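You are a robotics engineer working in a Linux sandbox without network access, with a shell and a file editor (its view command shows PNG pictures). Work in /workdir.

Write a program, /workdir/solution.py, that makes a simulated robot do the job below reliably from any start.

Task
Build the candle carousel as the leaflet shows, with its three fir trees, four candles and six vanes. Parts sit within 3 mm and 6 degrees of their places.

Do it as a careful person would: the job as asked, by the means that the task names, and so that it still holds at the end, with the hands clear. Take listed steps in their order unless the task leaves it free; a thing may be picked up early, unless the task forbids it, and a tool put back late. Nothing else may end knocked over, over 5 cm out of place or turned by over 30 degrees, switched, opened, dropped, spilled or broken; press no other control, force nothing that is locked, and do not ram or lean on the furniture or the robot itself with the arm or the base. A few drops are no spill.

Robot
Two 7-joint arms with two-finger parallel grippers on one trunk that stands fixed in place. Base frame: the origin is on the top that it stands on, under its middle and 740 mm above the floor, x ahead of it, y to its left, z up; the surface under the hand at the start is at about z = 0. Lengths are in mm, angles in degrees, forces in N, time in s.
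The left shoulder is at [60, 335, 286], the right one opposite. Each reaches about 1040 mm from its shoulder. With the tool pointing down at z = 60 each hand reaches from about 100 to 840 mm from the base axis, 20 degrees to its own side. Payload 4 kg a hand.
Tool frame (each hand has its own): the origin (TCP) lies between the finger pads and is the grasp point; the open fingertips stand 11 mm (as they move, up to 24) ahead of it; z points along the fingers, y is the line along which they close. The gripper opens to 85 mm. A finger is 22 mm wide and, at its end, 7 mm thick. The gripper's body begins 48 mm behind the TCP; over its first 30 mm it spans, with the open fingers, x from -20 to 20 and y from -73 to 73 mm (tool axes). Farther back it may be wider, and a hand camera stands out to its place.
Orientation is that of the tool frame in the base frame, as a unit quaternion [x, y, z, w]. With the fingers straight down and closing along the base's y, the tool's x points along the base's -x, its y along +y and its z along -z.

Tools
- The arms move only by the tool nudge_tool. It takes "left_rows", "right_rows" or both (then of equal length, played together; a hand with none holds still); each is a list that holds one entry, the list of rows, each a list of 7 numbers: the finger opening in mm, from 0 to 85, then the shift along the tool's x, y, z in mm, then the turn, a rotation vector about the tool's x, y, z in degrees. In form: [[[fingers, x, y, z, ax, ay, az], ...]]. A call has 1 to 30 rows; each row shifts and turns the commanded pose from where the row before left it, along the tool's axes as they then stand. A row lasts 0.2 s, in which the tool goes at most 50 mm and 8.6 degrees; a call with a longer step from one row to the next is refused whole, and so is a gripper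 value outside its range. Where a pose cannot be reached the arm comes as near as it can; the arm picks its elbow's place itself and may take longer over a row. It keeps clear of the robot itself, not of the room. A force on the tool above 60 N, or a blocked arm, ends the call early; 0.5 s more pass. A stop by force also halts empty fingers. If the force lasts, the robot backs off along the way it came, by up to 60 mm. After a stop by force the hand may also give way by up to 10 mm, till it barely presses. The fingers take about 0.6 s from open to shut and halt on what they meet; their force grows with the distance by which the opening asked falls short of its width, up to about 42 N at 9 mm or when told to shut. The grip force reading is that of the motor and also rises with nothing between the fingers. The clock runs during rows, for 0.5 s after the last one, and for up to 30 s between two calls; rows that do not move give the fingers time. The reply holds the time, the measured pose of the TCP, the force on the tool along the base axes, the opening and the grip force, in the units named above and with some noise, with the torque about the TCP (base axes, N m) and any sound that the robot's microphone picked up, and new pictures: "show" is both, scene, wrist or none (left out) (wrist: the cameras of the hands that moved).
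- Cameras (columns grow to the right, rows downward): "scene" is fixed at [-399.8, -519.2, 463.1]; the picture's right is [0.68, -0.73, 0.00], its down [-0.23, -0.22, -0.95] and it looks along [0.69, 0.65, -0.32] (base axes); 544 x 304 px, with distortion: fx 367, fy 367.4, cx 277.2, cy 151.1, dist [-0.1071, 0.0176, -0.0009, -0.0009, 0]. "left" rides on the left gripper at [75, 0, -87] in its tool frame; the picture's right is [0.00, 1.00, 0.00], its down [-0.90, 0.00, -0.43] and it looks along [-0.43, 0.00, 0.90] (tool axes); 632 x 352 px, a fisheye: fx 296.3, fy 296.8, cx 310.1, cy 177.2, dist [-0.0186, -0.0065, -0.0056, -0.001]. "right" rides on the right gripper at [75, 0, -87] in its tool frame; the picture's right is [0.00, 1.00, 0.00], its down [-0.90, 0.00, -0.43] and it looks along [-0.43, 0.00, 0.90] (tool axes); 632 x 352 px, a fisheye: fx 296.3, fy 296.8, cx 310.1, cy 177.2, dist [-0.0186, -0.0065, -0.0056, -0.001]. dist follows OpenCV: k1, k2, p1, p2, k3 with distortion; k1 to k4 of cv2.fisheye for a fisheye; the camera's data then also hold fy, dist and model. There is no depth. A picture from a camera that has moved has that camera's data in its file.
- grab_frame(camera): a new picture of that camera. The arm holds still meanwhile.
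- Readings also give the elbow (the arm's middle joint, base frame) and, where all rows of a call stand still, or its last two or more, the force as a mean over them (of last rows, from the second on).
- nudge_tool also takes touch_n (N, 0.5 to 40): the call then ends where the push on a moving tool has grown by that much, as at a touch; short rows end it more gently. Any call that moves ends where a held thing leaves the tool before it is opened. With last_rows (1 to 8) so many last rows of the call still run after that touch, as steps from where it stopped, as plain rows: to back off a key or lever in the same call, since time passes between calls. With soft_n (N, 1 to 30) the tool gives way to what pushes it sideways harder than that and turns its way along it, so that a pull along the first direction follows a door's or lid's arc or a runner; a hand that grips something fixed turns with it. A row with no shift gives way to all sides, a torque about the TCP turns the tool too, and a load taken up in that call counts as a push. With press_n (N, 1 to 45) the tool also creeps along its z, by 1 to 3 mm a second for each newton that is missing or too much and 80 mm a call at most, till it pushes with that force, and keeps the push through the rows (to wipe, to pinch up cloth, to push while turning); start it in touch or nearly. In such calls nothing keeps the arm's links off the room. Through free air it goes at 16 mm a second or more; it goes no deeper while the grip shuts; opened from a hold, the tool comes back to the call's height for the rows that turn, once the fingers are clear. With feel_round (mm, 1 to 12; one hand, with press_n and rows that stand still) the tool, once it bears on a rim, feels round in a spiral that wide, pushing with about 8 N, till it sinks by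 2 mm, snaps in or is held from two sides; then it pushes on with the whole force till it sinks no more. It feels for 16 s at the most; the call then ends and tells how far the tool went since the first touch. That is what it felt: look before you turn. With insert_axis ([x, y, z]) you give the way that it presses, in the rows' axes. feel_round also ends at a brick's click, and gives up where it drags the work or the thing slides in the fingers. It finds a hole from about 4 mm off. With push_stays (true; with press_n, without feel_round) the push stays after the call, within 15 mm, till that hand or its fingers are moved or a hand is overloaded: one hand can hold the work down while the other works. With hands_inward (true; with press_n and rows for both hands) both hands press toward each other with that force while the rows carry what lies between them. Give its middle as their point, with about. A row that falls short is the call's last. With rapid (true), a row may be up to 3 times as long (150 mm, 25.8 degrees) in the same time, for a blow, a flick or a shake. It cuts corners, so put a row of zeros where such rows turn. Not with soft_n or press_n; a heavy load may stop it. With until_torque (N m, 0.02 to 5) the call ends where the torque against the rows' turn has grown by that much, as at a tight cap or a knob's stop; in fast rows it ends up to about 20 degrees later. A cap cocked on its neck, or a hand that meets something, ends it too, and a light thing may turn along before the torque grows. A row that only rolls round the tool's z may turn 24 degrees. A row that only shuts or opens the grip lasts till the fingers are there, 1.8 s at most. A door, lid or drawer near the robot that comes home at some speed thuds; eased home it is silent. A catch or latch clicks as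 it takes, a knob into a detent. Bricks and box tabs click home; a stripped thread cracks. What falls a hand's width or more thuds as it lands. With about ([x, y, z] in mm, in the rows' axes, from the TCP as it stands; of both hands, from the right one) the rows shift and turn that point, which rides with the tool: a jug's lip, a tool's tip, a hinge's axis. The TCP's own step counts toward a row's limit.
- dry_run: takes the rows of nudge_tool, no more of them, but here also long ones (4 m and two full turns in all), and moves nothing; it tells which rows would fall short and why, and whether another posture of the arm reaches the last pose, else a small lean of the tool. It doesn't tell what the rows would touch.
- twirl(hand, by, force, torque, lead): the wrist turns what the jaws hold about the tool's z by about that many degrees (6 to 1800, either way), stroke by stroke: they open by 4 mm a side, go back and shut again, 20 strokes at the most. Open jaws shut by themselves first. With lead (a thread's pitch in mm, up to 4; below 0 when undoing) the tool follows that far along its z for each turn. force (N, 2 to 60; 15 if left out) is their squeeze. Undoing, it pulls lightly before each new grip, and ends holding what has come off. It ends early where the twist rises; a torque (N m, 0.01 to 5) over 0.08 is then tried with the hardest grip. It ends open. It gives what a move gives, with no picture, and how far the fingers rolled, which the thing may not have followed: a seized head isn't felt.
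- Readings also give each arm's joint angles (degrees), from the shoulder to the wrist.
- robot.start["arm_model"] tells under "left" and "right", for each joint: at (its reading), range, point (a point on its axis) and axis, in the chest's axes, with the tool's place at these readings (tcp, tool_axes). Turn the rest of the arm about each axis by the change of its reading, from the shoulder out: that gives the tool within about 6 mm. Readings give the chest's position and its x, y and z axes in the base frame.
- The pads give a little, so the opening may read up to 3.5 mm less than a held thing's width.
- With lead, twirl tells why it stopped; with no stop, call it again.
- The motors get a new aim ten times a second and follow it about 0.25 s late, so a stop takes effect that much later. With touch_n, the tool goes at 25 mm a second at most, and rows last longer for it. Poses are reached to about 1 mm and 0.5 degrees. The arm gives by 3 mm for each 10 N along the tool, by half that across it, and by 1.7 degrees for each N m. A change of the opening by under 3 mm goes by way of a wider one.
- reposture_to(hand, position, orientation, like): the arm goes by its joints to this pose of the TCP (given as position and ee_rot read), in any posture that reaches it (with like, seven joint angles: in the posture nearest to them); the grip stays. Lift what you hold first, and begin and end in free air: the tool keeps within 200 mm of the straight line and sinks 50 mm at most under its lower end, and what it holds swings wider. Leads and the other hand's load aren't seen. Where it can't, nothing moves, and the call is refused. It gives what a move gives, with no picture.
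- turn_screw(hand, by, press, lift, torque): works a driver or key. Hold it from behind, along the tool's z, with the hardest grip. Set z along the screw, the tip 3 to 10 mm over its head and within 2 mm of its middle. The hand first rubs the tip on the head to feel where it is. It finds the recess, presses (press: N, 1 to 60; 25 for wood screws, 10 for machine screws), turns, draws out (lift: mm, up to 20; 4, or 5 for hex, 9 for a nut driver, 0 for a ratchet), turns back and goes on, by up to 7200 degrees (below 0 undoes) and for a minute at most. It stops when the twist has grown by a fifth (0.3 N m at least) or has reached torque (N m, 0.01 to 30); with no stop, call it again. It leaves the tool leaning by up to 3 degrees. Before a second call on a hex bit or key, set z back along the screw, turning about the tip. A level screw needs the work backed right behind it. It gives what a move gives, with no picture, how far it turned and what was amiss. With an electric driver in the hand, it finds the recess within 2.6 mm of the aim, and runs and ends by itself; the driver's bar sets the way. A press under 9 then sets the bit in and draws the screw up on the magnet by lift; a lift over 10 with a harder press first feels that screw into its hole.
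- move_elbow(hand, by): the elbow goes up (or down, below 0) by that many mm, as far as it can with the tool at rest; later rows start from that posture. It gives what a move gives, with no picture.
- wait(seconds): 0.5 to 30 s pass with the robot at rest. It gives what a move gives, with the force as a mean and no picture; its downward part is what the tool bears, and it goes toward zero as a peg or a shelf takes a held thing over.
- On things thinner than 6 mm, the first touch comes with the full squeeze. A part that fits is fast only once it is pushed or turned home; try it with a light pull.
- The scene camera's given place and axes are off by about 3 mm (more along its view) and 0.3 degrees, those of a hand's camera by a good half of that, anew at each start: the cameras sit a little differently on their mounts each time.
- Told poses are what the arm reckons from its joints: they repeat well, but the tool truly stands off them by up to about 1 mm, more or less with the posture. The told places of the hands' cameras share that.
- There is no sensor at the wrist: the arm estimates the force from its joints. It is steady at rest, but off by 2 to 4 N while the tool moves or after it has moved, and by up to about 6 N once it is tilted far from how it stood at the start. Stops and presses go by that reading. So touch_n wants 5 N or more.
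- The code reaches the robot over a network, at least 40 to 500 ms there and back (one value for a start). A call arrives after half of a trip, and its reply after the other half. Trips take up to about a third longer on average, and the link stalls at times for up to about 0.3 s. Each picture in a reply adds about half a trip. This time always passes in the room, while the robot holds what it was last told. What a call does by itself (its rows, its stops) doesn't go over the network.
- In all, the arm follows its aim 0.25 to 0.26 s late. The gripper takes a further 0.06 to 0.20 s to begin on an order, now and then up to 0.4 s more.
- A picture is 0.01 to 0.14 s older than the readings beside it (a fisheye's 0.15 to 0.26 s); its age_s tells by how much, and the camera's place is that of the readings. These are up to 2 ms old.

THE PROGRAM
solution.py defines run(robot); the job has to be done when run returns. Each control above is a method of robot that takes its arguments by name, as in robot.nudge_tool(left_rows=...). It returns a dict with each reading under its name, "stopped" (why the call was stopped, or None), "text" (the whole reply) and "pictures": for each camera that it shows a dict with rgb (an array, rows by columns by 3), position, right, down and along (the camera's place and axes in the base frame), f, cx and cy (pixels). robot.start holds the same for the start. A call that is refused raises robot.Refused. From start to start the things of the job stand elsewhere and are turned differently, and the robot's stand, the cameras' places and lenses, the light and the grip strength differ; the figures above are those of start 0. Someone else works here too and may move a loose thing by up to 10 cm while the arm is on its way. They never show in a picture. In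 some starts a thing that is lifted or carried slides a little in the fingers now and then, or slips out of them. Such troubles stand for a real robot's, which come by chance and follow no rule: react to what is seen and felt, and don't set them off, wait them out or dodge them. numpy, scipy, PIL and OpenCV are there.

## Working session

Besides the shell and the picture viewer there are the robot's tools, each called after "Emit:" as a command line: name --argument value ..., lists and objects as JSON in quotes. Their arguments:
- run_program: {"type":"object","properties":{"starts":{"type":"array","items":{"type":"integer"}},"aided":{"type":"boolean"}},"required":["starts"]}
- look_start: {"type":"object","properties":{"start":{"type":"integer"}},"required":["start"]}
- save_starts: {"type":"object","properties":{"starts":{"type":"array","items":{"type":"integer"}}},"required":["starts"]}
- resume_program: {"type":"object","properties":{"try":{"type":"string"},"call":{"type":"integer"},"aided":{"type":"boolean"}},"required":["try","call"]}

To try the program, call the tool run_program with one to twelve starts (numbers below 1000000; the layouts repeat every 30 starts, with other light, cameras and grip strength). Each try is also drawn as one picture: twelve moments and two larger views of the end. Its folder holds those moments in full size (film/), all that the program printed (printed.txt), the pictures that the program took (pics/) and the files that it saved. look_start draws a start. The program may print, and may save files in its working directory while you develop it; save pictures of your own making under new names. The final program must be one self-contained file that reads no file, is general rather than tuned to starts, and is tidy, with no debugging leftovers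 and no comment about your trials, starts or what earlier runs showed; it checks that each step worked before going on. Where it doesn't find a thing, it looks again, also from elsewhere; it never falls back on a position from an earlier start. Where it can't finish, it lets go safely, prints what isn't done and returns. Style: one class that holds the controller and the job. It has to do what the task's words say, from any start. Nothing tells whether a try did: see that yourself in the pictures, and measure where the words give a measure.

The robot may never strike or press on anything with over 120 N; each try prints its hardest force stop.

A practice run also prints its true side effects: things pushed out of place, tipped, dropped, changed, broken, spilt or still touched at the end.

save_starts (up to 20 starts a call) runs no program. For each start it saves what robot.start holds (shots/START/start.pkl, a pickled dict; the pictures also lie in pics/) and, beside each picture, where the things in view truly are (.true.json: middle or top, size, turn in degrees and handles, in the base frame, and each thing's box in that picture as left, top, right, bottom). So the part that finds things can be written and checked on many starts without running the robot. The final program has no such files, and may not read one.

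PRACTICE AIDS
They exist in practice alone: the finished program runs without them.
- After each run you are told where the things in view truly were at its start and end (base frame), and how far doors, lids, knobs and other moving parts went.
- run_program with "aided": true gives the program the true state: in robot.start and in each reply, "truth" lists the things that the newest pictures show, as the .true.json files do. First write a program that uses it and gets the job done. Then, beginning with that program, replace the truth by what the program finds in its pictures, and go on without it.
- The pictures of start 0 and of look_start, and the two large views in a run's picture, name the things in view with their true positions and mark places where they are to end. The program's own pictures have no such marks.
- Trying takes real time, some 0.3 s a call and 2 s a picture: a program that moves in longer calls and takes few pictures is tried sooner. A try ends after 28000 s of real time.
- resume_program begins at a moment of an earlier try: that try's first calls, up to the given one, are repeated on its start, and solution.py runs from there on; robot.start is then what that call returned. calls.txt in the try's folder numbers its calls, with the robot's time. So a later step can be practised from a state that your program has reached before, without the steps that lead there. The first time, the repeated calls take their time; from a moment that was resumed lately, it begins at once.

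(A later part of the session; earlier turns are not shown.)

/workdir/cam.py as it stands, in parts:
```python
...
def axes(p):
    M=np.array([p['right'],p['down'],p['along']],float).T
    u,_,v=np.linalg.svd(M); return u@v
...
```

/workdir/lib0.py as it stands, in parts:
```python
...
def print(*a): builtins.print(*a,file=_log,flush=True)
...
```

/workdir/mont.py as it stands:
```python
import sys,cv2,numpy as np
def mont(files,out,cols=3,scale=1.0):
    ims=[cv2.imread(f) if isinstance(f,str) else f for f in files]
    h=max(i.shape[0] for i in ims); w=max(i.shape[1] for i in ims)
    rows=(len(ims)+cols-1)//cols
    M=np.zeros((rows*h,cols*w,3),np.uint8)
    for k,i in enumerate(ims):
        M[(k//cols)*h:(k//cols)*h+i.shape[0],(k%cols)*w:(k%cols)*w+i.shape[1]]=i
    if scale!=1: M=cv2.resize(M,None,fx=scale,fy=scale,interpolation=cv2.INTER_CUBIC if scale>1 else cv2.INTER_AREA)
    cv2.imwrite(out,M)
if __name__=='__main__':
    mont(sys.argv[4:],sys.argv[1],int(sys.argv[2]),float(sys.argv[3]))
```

View /workdir/v/a.png

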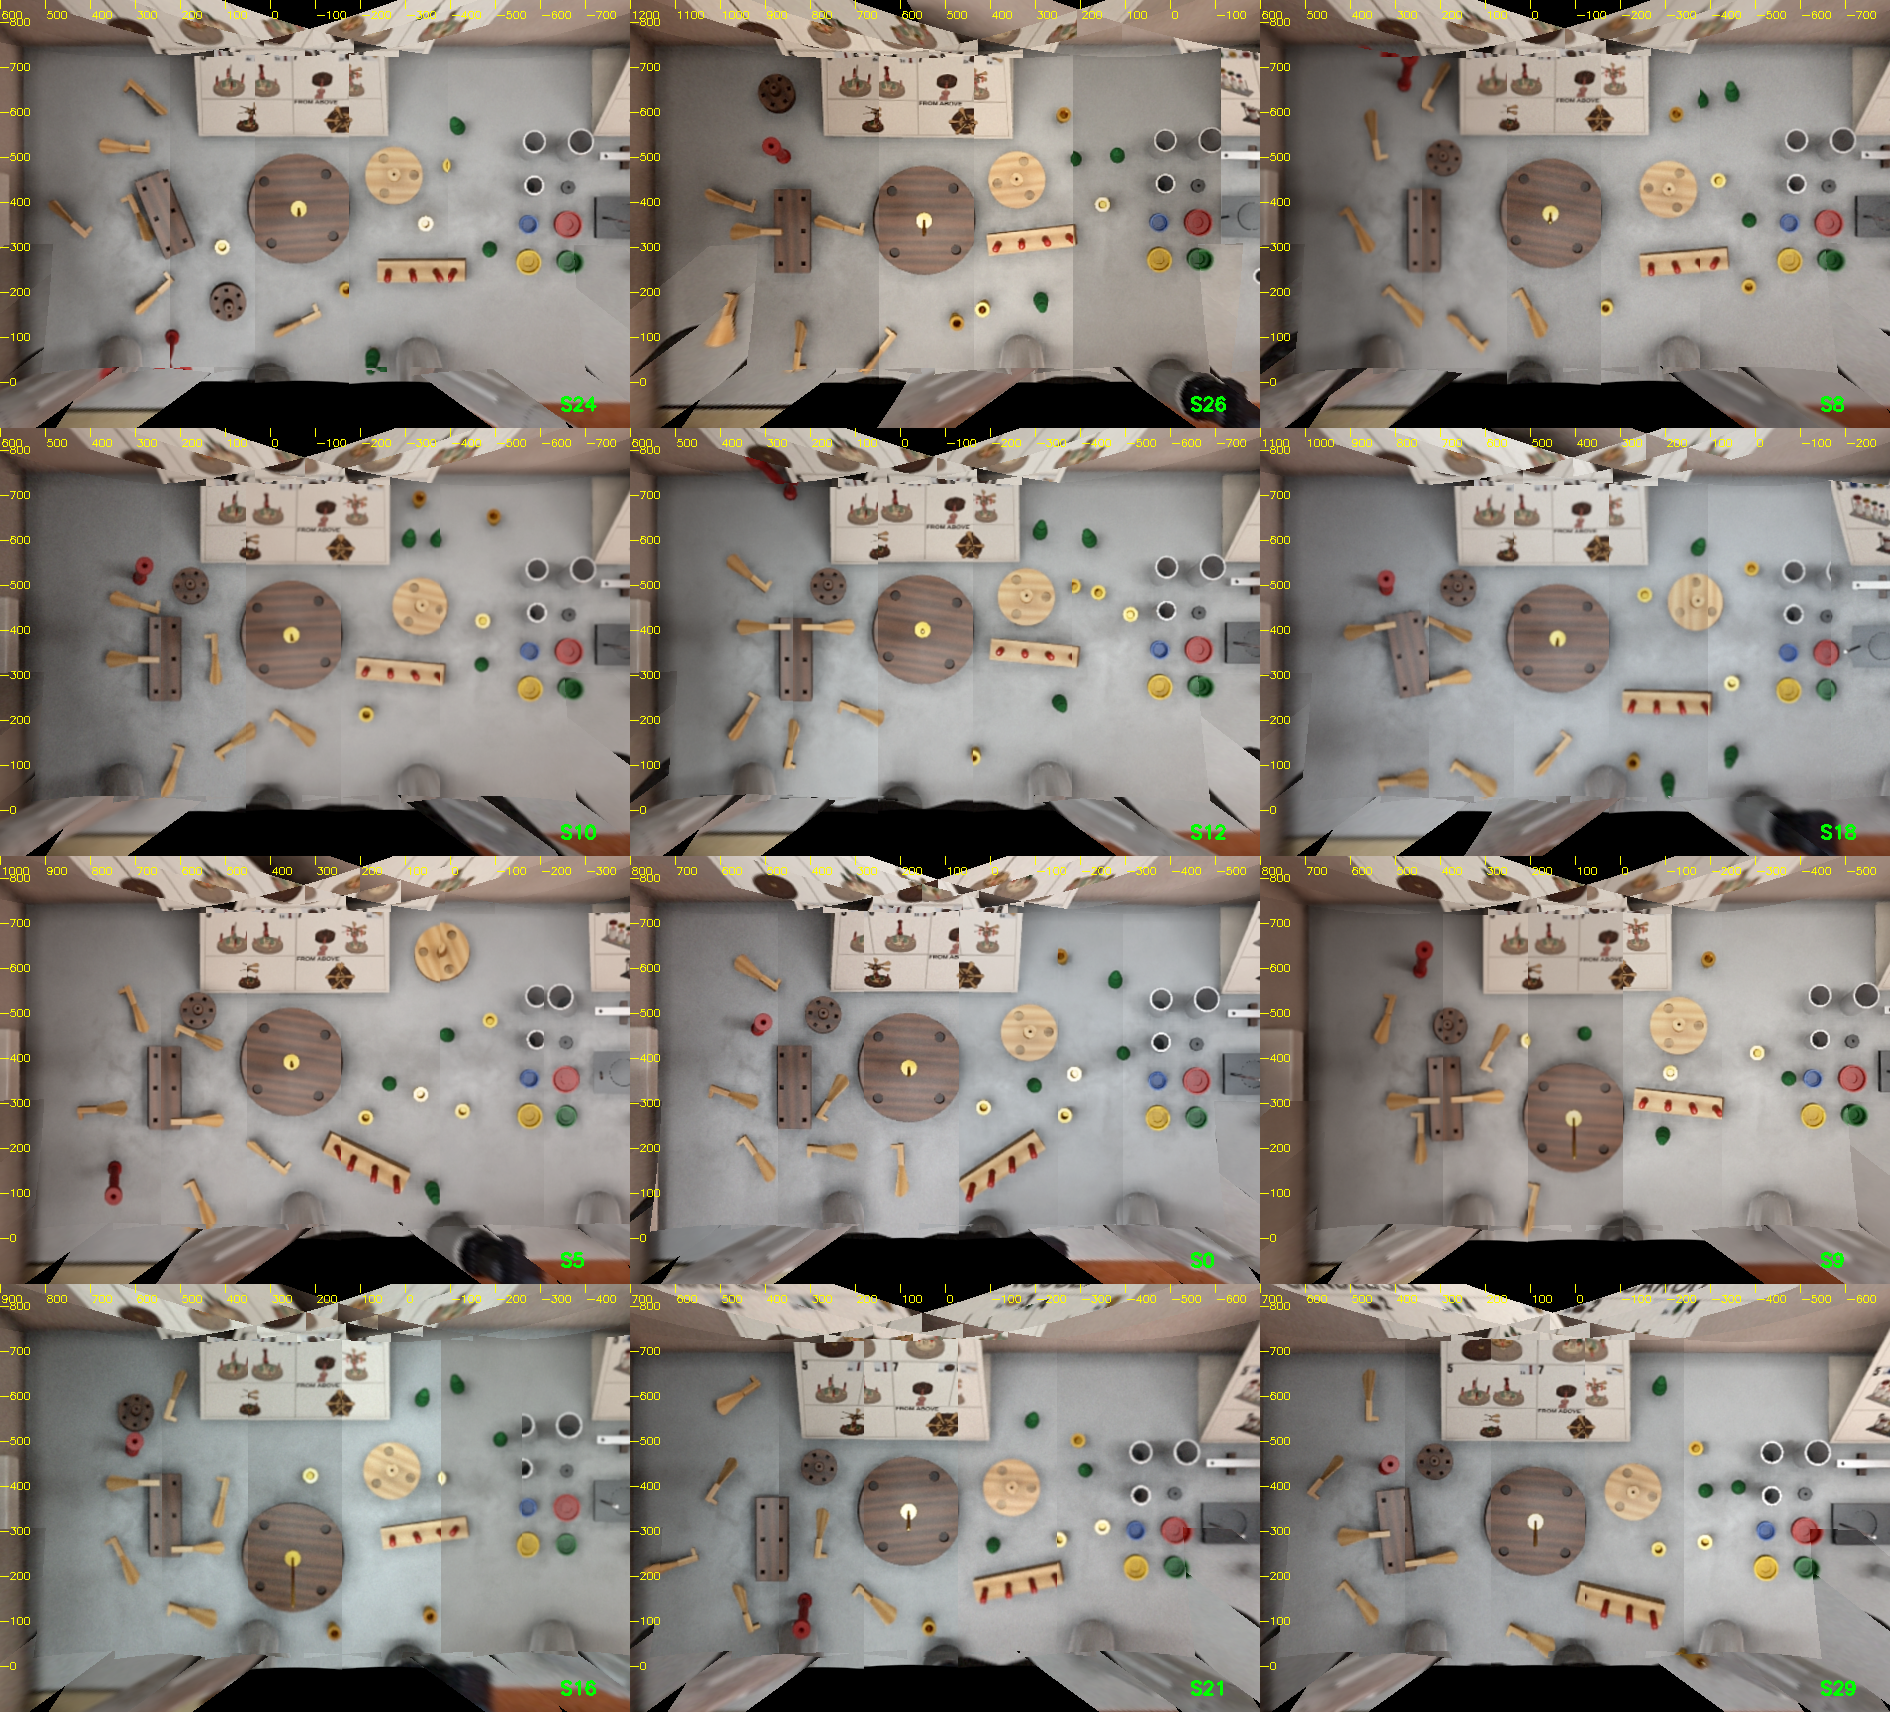

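```bash
cd /workdir; mkdir -p src; cat > src/a_geom.py <<'E'
"""Builds the candle carousel with two arms, guided by the two hand cameras.

Every part has a small solid model. Its colour gives a first place, its edges the exact one.
Grips and ways are chosen against a model of the table, and each part is set down by touch.
Lengths are in mm and angles in degrees; a pose is a 4 x 4 matrix in the base frame.
"""
from functools import lru_cache
from itertools import product
from types import SimpleNamespace as Record

import cv2
import numpy as np
from scipy import ndimage
from scipy.spatial import ConvexHull
from scipy.spatial.transform import Rotation

# ---------------------------------------------------------------- geometry


def shift(x=0.0, y=0.0, z=0.0):
    pose = np.eye(4)
    pose[:3, 3] = x, y, z
    return pose


def turn(axis, angle):
    i, j = {"x": (1, 2), "y": (2, 0), "z": (0, 1)}[axis]
    cos, sin = np.cos(np.radians(angle)), np.sin(np.radians(angle))
    pose = np.eye(4)
    pose[i, i], pose[i, j], pose[j, i], pose[j, j] = cos, -sin, sin, cos
    return pose


def frame(axes, origin):
    pose = np.eye(4)
    pose[:3, :3], pose[:3, 3] = axes, origin
    return pose


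def inverse(pose):
    return frame(pose[:3, :3].T, -pose[:3, :3].T @ pose[:3, 3])


def carry(pose, points):
    return np.asarray(points, float) @ pose[:3, :3].T + pose[:3, 3]


def length(vectors):
    return np.sqrt(np.sum(np.square(vectors), axis=-1))


def unit(vectors):
    return vectors / np.maximum(length(vectors), 1e-9)[..., None]


def wrap(angle, period=360.0):
    return (angle + period / 2) % period - period / 2


def heading(vector):
    return np.degrees(np.arctan2(vector[1], vector[0]))


def between(a, b):
    return np.degrees(np.arccos(np.clip(a @ b, -1, 1)))


def apart(a, b):
    return length(a[:3, 3] - b[:3, 3])


def twist(a, b):
    """The rotation vector, in the axes of pose a, that turns it into pose b."""
    return Rotation.from_matrix(a[:3, :3].T @ b[:3, :3]).as_rotvec(degrees=True)


def spokes(count, first=0.0):
    angles = np.radians(first + np.arange(count) * 360.0 / count)
    return np.stack([np.cos(angles), np.sin(angles), 0 * angles], -1)


UP = np.array([0.0, 0.0, 1.0])
DOWNWARD = turn("x", 180)

# ---------------------------------------------------------------- solid models
# A solid is convex. Each row of its edges holds a point, the edge's direction and the normals
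# of the two faces that meet there.


def edge_rows(points, directions, first, second):
    return np.hstack(np.broadcast_arrays(points, directions, first, second))


def edge_line(a, b, first, second, spacing):
    count = max(2, round(length(b - a) / spacing))
    along = (np.arange(count)[:, None] + 1) / (count + 1)
    return edge_rows(a + along * (b - a), unit(b - a), first, second)


def prism(outline, low, high, pose=np.eye(4), spacing=2.5):
    """A convex outline, given anticlockwise, drawn out along z."""
    bottom = carry(pose, [(x, y, low) for x, y in outline])
    top = carry(pose, [(x, y, high) for x, y in outline])
    up = pose[:3, 2]
    sides = unit(np.cross(np.roll(top, -1, 0) - top, up))
    edges = []
    for i, side in enumerate(sides):
        k = (i + 1) % len(sides)
        edges += [edge_line(top[i], top[k], up, side, spacing),
                  edge_line(bottom[i], bottom[k], -up, side, spacing),
                  edge_line(bottom[k], top[k], side, sides[k], spacing)]
    normals, corners = np.vstack([sides, up, -up]), np.vstack([bottom, top])
    return Record(corners=corners, normals=normals, offsets=(corners @ normals.T).max(0), edges=np.vstack(edges))


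def block(x, y, z, pose=np.eye(4), spacing=2.5):
    return prism([(x[0], y[0]), (x[1], y[0]), (x[1], y[1]), (x[0], y[1])], *z, pose, spacing)


def turned(*profile, sides=32):
    """The solids of a part turned about z, from its (radius, height) pairs."""
    out, round_about = spokes(sides), spokes(sides, 90)
    solids = []
    for (r0, z0), (r1, z1) in zip(profile, profile[1:]):
        if z1 <= z0:
            continue
        bottom, top = out * r0 + UP * z0, out * r1 + UP * z1
        before, side, after = (unit(spokes(sides, k * 180 / sides) * (z1 - z0) + UP * (r0 - r1)) for k in (-1, 0, 1))
        edges = [edge_line(*ends, max(2.5, (z1 - z0) / 25)) for ends in zip(bottom, top, before, after)]
        smooth = solids and solids[-1].radius == r0 and between(solids[-1].normals[0], side[0]) < 20
        if smooth:
            solids[-1].edges = solids[-1].edges[:-sides]
        else:
            edges.append(edge_rows(bottom, round_about, -UP, side))
        edges.append(edge_rows(top, round_about, UP, side))
        normals, corners = np.vstack([side, UP, -UP]), np.vstack([bottom, top])
        solids.append(Record(corners=corners, normals=normals, offsets=(corners @ normals.T).max(0),
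                             edges=np.vstack(edges), radius=r1))
    return solids


def round_hole(middle, radius, count=24):
    return edge_rows(middle + spokes(count) * radius, spokes(count, 90), UP, UP)


def square_hole(pose, side):
    corners = carry(pose, spokes(4, 45) * side / np.sqrt(2))
    return np.vstack([edge_line(corners[i - 1], corners[i], UP, UP, side / 4) for i in range(4)])


def shape(solids, holes=()):
    edges = np.vstack([solid.edges for solid in solids] + list(holes))
    is_hole = np.arange(len(edges)) >= sum(len(solid.edges) for solid in solids)
    corners = np.vstack([solid.corners for solid in solids])
    middle = (corners.min(0) + corners.max(0)) / 2
    return Record(solids=solids, edges=edges, is_hole=is_hole, corners=corners, middle=middle,
                  radius=length(corners - middle).max())

E
cat > src/c_vision.py <<'E'

# ---------------------------------------------------------------- pictures


def lens(view, angle):
    square = angle * angle
    return 1 + square * (view.dist[0] + square * (view.dist[1] + square * (view.dist[2] + square * view.dist[3])))


def project(view, points):
    local = (points - view.eye) @ view.axes
    aside = np.maximum(np.hypot(local[..., 0], local[..., 1]), 1e-9)
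    angle = np.arctan2(aside, local[..., 2])
    return view.centre + view.focal * local[..., :2] * (angle * lens(view, np.minimum(angle, 1.25)) / aside)[..., None]


def sight(view, pixels):
    plane = (np.asarray(pixels, float) - view.centre) / view.focal
    angle = bent = np.minimum(length(plane), 1.15)
    for _ in range(6):
        angle = bent / lens(view, angle)
    local = np.concatenate([unit(plane) * np.sin(angle)[..., None], np.cos(angle)[..., None]], -1)
    return local @ view.axes.T


def at_height(view, pixels, height):
    rays = sight(view, pixels)
    return view.eye + rays * ((height - view.eye[2]) / np.minimum(rays[..., 2], -1e-3))[..., None]


def sample(image, pixels, smooth=True):
    pixels = np.asarray(pixels, np.float32)
    grid = pixels.reshape(len(pixels), -1, 2)
    values = cv2.remap(image, grid, None, cv2.INTER_LINEAR if smooth else cv2.INTER_NEAREST)
    return values.reshape(pixels.shape[:-1] + image.shape[2:])


def hidden(view, points, model, pose, margin):
    """Which points the model, grown by the margin, hides from the camera."""
    back = inverse(pose)
    eye = carry(back, view.eye)
    rays = carry(back, points) - eye
    covered = np.zeros(len(points), bool)
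    near = length(np.cross(unit(rays), model.middle - eye)) < model.radius + margin
    if near.any():
        for solid in model.solids:
            rate = rays[near] @ solid.normals.T + 1e-12
            reach = (solid.offsets + margin - solid.normals @ eye) / rate
            covered[near] |= np.where(rate < 0, reach, 0).max(1) < np.minimum(np.where(rate > 0, reach, 1).min(1), 1)
    return covered


def visible_edges(view, model, pose, others):
    """The numbers of the model's edge points that the view shows, and which of them lie on a rim or outline."""
    edges = model.edges
    toward = carry(inverse(pose), view.eye) - edges[:, :3]
    first, second = (toward * edges[:, 6:9]).sum(1) > 0, (toward * edges[:, 9:]).sum(1) > 0
    sharp = model.is_hole | ((edges[:, 6:9] * edges[:, 9:]).sum(1) < 0.5)
    chosen = np.flatnonzero((first != second) | (first & sharp))
    points = carry(pose, edges[chosen, :3])
    inside = sample(view.usable, project(view, points), False) > 0
    chosen, points = chosen[inside], points[inside]
    free = ~hidden(view, points, model, pose, -0.15)
    for other, other_pose in others:
        free &= ~hidden(view, points, other, other_pose, -0.15)
    chosen = chosen[free]
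    return chosen, (model.is_hole | (first != second))[chosen]


def find_edges(view, points, directions, reach):
    """Looks across each edge, up to reach pixels to either side: the normals, offsets and contrasts found."""
    pixels = project(view, points)
    along = unit(project(view, points + 0.1 * directions) - pixels)
    across = along[:, ::-1] * (1, -1)
    steps = np.arange(-2 * reach - 3, 2 * reach + 4) / 2
    line = pixels[:, None] + steps[:, None] * across[:, None]
    colours = sum(sample(view.image, line + k * along[:, None]) for k in (-1, 0, 1)) / 3
    slope = length(ndimage.gaussian_filter1d(colours, 1.3, axis=1, order=1, mode="nearest"))
    left, middle, right = slope[:, 2:-4], slope[:, 3:-3], slope[:, 4:-2]
    merit = np.where((middle >= left) & (middle > right), middle, 0) * np.exp(-(steps[3:-3] / reach) ** 2)
    best = np.arange(len(points)), merit.argmax(1)
    between_steps = (right - left)[best] / np.maximum(2 * (2 * middle - left - right)[best], 1e-6)
    brightness = colours[:, 3:-3].mean(2)[best]
    contrast = np.where(merit[best] > 0, middle[best], 0) / (0.6 + 0.022 * brightness)
    return across, steps[3:-3][best[1]] + np.clip(between_steps, -1, 1) / 2, contrast


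def fit(views, model, pose, slack, others=(), axes=np.eye(3), reaches=(6, 4, 2, 2)):
    """Moves the model until its edges lie on those of the views.

    The slack tells how far it may well be off: three shifts along the given axes and three turns about them.
    Returns the pose and the share of its rims and outline that the views bear out.
    """
    slack = np.maximum(slack, 1e-3) * np.array([1, 1, 1, np.pi / 180, np.pi / 180, np.pi / 180])
    moved, support = np.zeros(6), 0.0
    for reach in reaches:
        middle = carry(pose, model.middle)
        found = []
        for view in views:
            chosen, outline = visible_edges(view, model, pose, others)
            if len(chosen) < 8:
                continue
            points = carry(pose, model.edges[chosen, :3])
            across, offsets, contrast = find_edges(view, points, model.edges[chosen, 3:6] @ pose[:3, :3].T, reach)
            pulls = ((project(view, points[:, None] + 0.1 * np.eye(3)) - project(view, points)[:, None])
                     * across[:, None]).sum(2) * 10
            rates = np.hstack([pulls @ axes, np.cross(points - middle, pulls) @ axes])
            found.append((rates, offsets, contrast, outline))
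        if not found:
            return pose, 0.0
        rates, offsets, contrast, outline = map(np.concatenate, zip(*found))
        trust = np.clip(contrast / 3, 0, 1) ** 2 * np.where(outline, 1.0, 0.5)
        step = np.zeros(6)
        for scale in (reach, reach / 2, reach / 4, reach / 4):
            weights = 2 * trust / (1 + ((offsets - rates @ step) / scale) ** 2) ** 2
            step = np.linalg.solve((rates.T * weights) @ rates + np.diag(slack ** -2),
                                   (rates.T * weights) @ offsets - moved / slack ** 2)
        moved += step
        spin = Rotation.from_rotvec(axes @ step[3:]).as_matrix()
        pose = frame(spin, middle + axes @ step[:3] - spin @ middle) @ pose
        agrees = (np.abs(offsets - rates @ step) < 0.9) & (contrast > 1)
        support = agrees[outline].sum() / max(outline.sum(), 12)
    return pose, support

E
cat > meas.py <<'E'
import pickle,glob
exec(open('src/a_geom.py').read()); exec(open('src/c_vision.py').read())
np.set_printoptions(suppress=True,linewidth=200,precision=2)
MOUNT=frame(np.array([[0,1,0],[-.9026,0,-.4305],[-.4305,0,.9026]]).T,[75,0,-87])
def mkview(p,off=np.zeros(3)):
    u,_,v=np.linalg.svd(np.array([p['right'],p['down'],p['along']],float).T); A=u@v
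    tool=frame(A,p['position'])@inverse(MOUNT)
    h,w=p['rgb'].shape[:2]; us=np.zeros((h,w),np.uint8); cv2.circle(us,(w//2,h//2),300,1,-1); us[:3]=0; us[-3:]=0
    return Record(image=p['rgb'].astype(np.float32),eye=p['position']+tool[:3,:3]@off,axes=A,centre=np.array([p['cx'],p['cy']]),focal=np.array([p['f'],p['fy']]),dist=p['dist'],usable=us,tool=tool)
def draw(view,items,z=4,others=(),pad=12,gam=.7,size=None):
    P=[];
    for m,pose in items:
        c,o=visible_edges(view,m,pose,others); P.append((project(view,carry(pose,m.edges[c,:3])),o))
    A=np.vstack([p for p,o in P]); 
    if len(A)==0: return np.zeros((10,10,3),np.uint8)
    lo=np.maximum(A.min(0)-pad,0).astype(int); hi=(A.max(0)+pad).astype(int)
    if size: z=size/max(hi-lo)
    im=(255*(view.image[lo[1]:hi[1],lo[0]:hi[0],::-1]/255)**gam).astype(np.uint8); im=cv2.resize(im,None,fx=z,fy=z,interpolation=cv2.INTER_CUBIC)
    for p,o in P:
        for q,k in zip(p,o): cv2.circle(im,tuple(int(round(v*8)) for v in ((q-lo+.5)*z-.5)),8,(0,255,0) if k else (255,128,0),-1,cv2.LINE_AA,3)
    return im
E
python3 - <<'E'
from meas import *
from mont import mont
M=[];ims=[]
for s in range(30):
    d=pickle.load(open(f'shots/{s}/start.pkl','rb'))
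    for h in('left','right'):
        p=d['pictures'][h]; v=mkview(p)
        T=frame(Rotation.from_quat(d[h+'_ee_rot']).as_matrix(),d[h+'_position'])
        m=inverse(T)@frame(v.axes,v.eye); M.append(np.r_[m[:3,3],twist(MOUNT,m),d[h+'_finger_gap']])
        if s<2:
            pads=shape([block((-11,11),(42.5,49.5),(-26.5,11)),block((-11,11),(-49.5,-42.5),(-26.5,11))])
            ims.append(draw(v,[(pads,v.tool)],3,gam=.5))
M=np.array(M);print(M.mean(0),M.std(0))
mont(ims,'v/a.png',2)
E
```

```text
[ 75.06   0.02 -87.09   0.02  -0.01  -0.01  85.16] [0.4  0.37 0.3  0.06 0.06 0.05 0.09]
```

View /workdir/v/a.png

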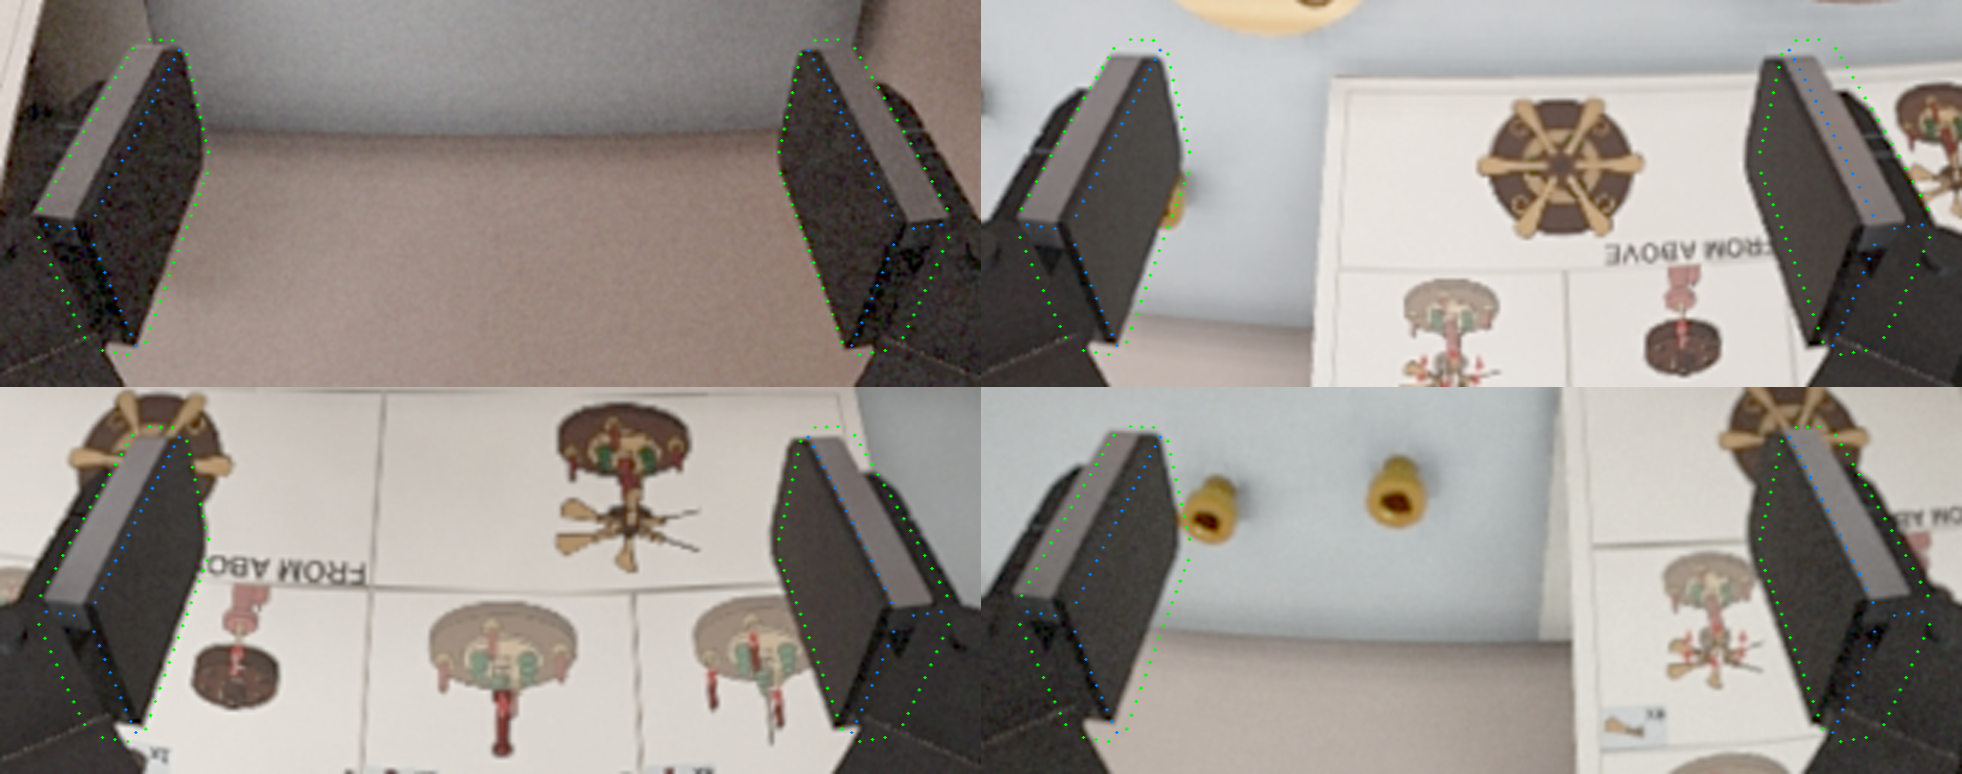

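```bash
cd /workdir; cat >> meas.py <<'E'
def pfit(build,x0,sig,reaches=(6,4,3,2,2,2),names=None,verbose=True):
    """build(x)-> list of (view, model, pose, others)"""
    x0=np.array(x0,float);x=x0.copy();sig=np.array(sig,float)
    for reach in reaches:
        B=build(x);obs=[]
        for v,m,T,o in B:
            c,ol=visible_edges(v,m,T,o);P=carry(T,m.edges[c,:3])
            a,d,k=find_edges(v,P,m.edges[c,3:6]@T[:3,:3].T,reach);obs.append((c,project(v,P),a,d,np.clip(k/3,0,1)**2*np.where(ol,1,.5),len(m.edges)))
        J=[]
        for i in range(len(x)):
            for e in (1e-3,-1e-3):
                y=x.copy();y[i]+=e;Bi=build(y)
                if all(len(b[1].edges)==o[5] for b,o in zip(Bi,obs)): break
            J.append(np.concatenate([((project(v,carry(T,m.edges[o[0],:3]))-o[1])*o[2]).sum(1)/e for (v,m,T,_),o in zip(Bi,obs)]))
        J=np.array(J).T;d=np.concatenate([o[3] for o in obs]);t=np.concatenate([o[4] for o in obs]);st=0*x
        for sc in(reach,reach/2,reach/4,reach/4):
            w=2*t/(1+((d-J@st)/sc)**2)**2;H=(J.T*w)@J+np.diag(sig**-2.)
            st=np.linalg.solve(H,(J.T*w)@d-(x-x0)/sig**2)
        x+=st
    r=d-J@st
    if verbose: print('median',np.median(abs(r[t>.5])).round(3),'inl',(abs(r[t>.5])<.9).mean().round(2))
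    if names: print(' '.join(f'{n}={v:.2f}' for n,v in zip(names.split(),x)))
    return x
def remount(v,x):
    w=Record(**vars(v)); w.eye=v.eye+v.tool[:3,:3]@x[:3]
    if len(x)>3: w.axes=Rotation.from_rotvec(v.tool[:3,:3]@x[3:6],degrees=True).as_matrix()@v.axes
    return w
def pads(g=42.5,tip=11,ln=37.5,w=11,t=7.5):
    m=shape([block((-w,w),(g,g+t),(tip-ln,tip),spacing=1.3),block((-w,w),(-g-t,-g),(tip-ln,tip),spacing=1.3)])
    k=(m.edges[:,2]>tip-ln+.1)|(m.edges[:,0]>w-.1); m.edges=m.edges[k];m.is_hole=m.is_hole[k]
    return m
def calib(views,P):
    vs=[]
    for v in views:
        w=Record(**vars(v));b=inverse(v.tool);w.eye=carry(b,v.eye);w.axes=b[:3,:3]@v.axes;vs.append(w)
    R=[fit(vs,P,shift(*s),[3,3,3,0,0,0],reaches=(12,8,5,3,2,2)) for s in[(0,0,0),(0,2,0),(0,-2,0),(2,0,2),(-2,0,-2),(-2,0,2),(2,0,-2)]]
    T,s=max(R,key=lambda r:r[1]); return -T[:3,3],s
def rv(x): return frame(Rotation.from_rotvec(x[3:6],degrees=True).as_matrix(),x[:3])
E
python3 - <<'E'
from meas import *
S=pickle.load(open('runs/006_start13/shots.pkl','rb'))
for p in S[:9:2]:
    v=mkview(p); print('base-frame diff',p['tcp'][0]-v.tool[:3,3])
P=pads();O=[];V=[]
for d in sorted(glob.glob('runs/007*')):
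    S=pickle.load(open(d+'/shots.pkl','rb'))
    for h in('left','right'):
        vs=[mkview(p) for p in S if p['hand']==h][:2]
        o,s=calib(vs,P);O.append(o);V.append(vs)
O=np.array(O);print(O.mean(0),O.std(0),abs(O).max(0))
O2=[]
for s in range(30):
    d=pickle.load(open(f'shots/{s}/start.pkl','rb'))
    for h in('left','right'): O2.append(np.r_[calib([mkview(d['pictures'][h])],P)])
O2=np.array(O2);print(O2.mean(0),O2.std(0),O2.min(0),O2.max(0))
X=[]
for o,vs in list(zip(O,V))[:12]:
    def build(x):
        m=pads(x[3],11,x[4],x[5],x[6]); return [(remount(v,x[:3]),m,v.tool,[]) for v in vs]
    x=pfit(build,np.r_[o,42.5,37.5,11,7.5],[3,3,3,.001,1,1,1],(3,2,2),verbose=False);X.append(np.r_[x[:3]-o,x[3:]])
print(np.mean(X,0),np.std(X,0))
E
```

```text
base-frame diff [ 0.27  0.21 -0.02]
base-frame diff [ 0.51 -0.36 -0.01]
base-frame diff [ 0.65 -0.15  0.18]
base-frame diff [ 0.3  -0.22  0.19]
base-frame diff [ 0.05 -0.09  0.15]
[-0.42  0.24 -0.32] [1.34 1.05 1.69] [2.86 1.94 4.76]
[-0.41  0.27 -0.5   0.56] [1.58 1.05 2.26 0.09] [-3.92 -2.74 -7.48  0.23] [4.42 2.09 4.72 0.67]
[-0.57 -0.01  0.01 42.5  38.7  11.73  5.58] [0.51 0.04 0.24 0.   0.7  0.29 1.05]
```

```bash
cd /workdir; python3 - <<'E'
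from meas import *
from mont import mont
P=pads();ims=[]
for d,i in (('runs/006_start13',4),('runs/004_start4',4),('runs/007_start0',0)):
    S=pickle.load(open(d+'/shots.pkl','rb'))
    v=mkview(S[i]);o,s=calib([v],P);print(o,s)
    m=pads();k=m.edges[:,1]>0;m.edges=m.edges[k];m.is_hole=m.is_hole[k]
    ims.append(draw(remount(v,o),[(m,v.tool)],5.5,gam=.5))
mont(ims,'v/a.png',3)
E
```

```text
[-0.37  1.05 -3.24] 0.6049382716049383
[ 0.26  1.24 -3.3 ] 0.6790123456790124
[ 1.53  1.86 -2.32] 0.6172839506172839
```

View /workdir/v/a.png

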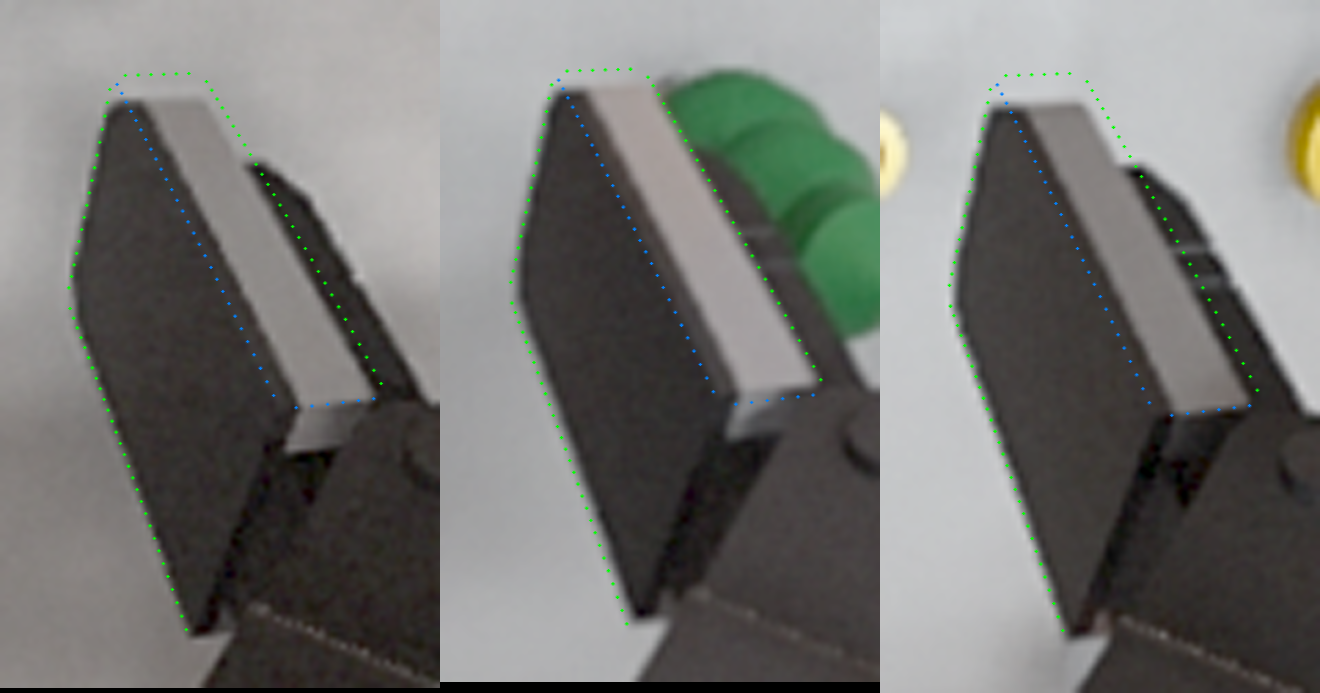

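```bash
cd /workdir; cat >> meas.py <<'E'
def pads(g=42.5,tip=11,ln=37.5,w=11,t=7.6,k=1.25,lean=0):
    E=[]
    for s in(1,-1):
        def P(x,y,z): return np.array([x,s*(g+y+lean*z/37.5),tip-z])
        for a,b,n in[((w,0,0),(-w,0,0),14),((-w,0,0),(-w,0,ln),24),((w,0,0),(w,t,0),10),((w,k,0),(w,k,ln),12),((w,t,0),(w,t,ln),12)]:
            a,b=P(*a),P(*b);E.append(edge_line(a,b,-UP,-UP,length(b-a)/n))
    E=np.vstack(E)
    return Record(solids=[],edges=E,is_hole=np.ones(len(E),bool),middle=np.zeros(3),radius=0)
E
python3 - <<'E'
from meas import *
from mont import mont
P=pads();ims=[]
for d,i in (('runs/006_start13',4),('runs/004_start4',0),('runs/007_start0',0),('runs/007_start5',0),('runs/007_start8',0),('runs/007_start9',0)):
    S=pickle.load(open(d+'/shots.pkl','rb'))
    v=mkview(S[i]);o,s=calib([v],P);print(o,s)
    def build(x):
        return [(remount(v,x[:3]),pads(42.5,11,37.5,*x[3:]),v.tool,[])]
    x=pfit(build,np.r_[o,11,7.6,1.25,0],[3,3,3,1,1,1,1],(8,6,4,3,2,2),'x y z w t k lean')
    m=pads(42.5,11,37.5,*x[3:]);k=m.edges[:,1]>0;m.edges=m.edges[k];m.is_hole=m.is_hole[k]
    ims.append(draw(remount(v,x[:3]),[(m,v.tool)],3.5,gam=.5))
mont(ims,'v/a.png',6)
E
```

```text
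[-0.45  1.02 -3.23] 0.7083333333333334
median 0.133 inl 0.96
x=0.70 y=1.02 z=-3.13 w=9.94 t=11.63 k=2.84 lean=-0.01
[-0.9   1.41  0.12] 0.625
median 0.098 inl 0.92
x=0.05 y=1.41 z=-3.06 w=10.09 t=11.26 k=2.51 lean=0.03
[ 1.48  1.84 -2.24] 0.7708333333333334
median 0.097 inl 0.98
x=2.85 y=1.86 z=-2.07 w=9.84 t=11.81 k=2.91 lean=0.11
[-1.84  0.34  4.34] 0.6319444444444444
median 0.149 inl 0.89
x=-0.86 y=0.33 z=1.33 w=10.07 t=11.23 k=2.57 lean=0.03
[-2.59  1.65  6.34] 0.7152777777777778
median 0.117 inl 0.93
x=-1.38 y=1.65 z=2.80 w=9.87 t=11.59 k=2.87 lean=0.07
[-1.79 -0.46  1.69] 0.7361111111111112
median 0.111 inl 0.95
x=-0.72 y=-0.50 z=1.91 w=9.95 t=8.04 k=2.85 lean=-0.09
```

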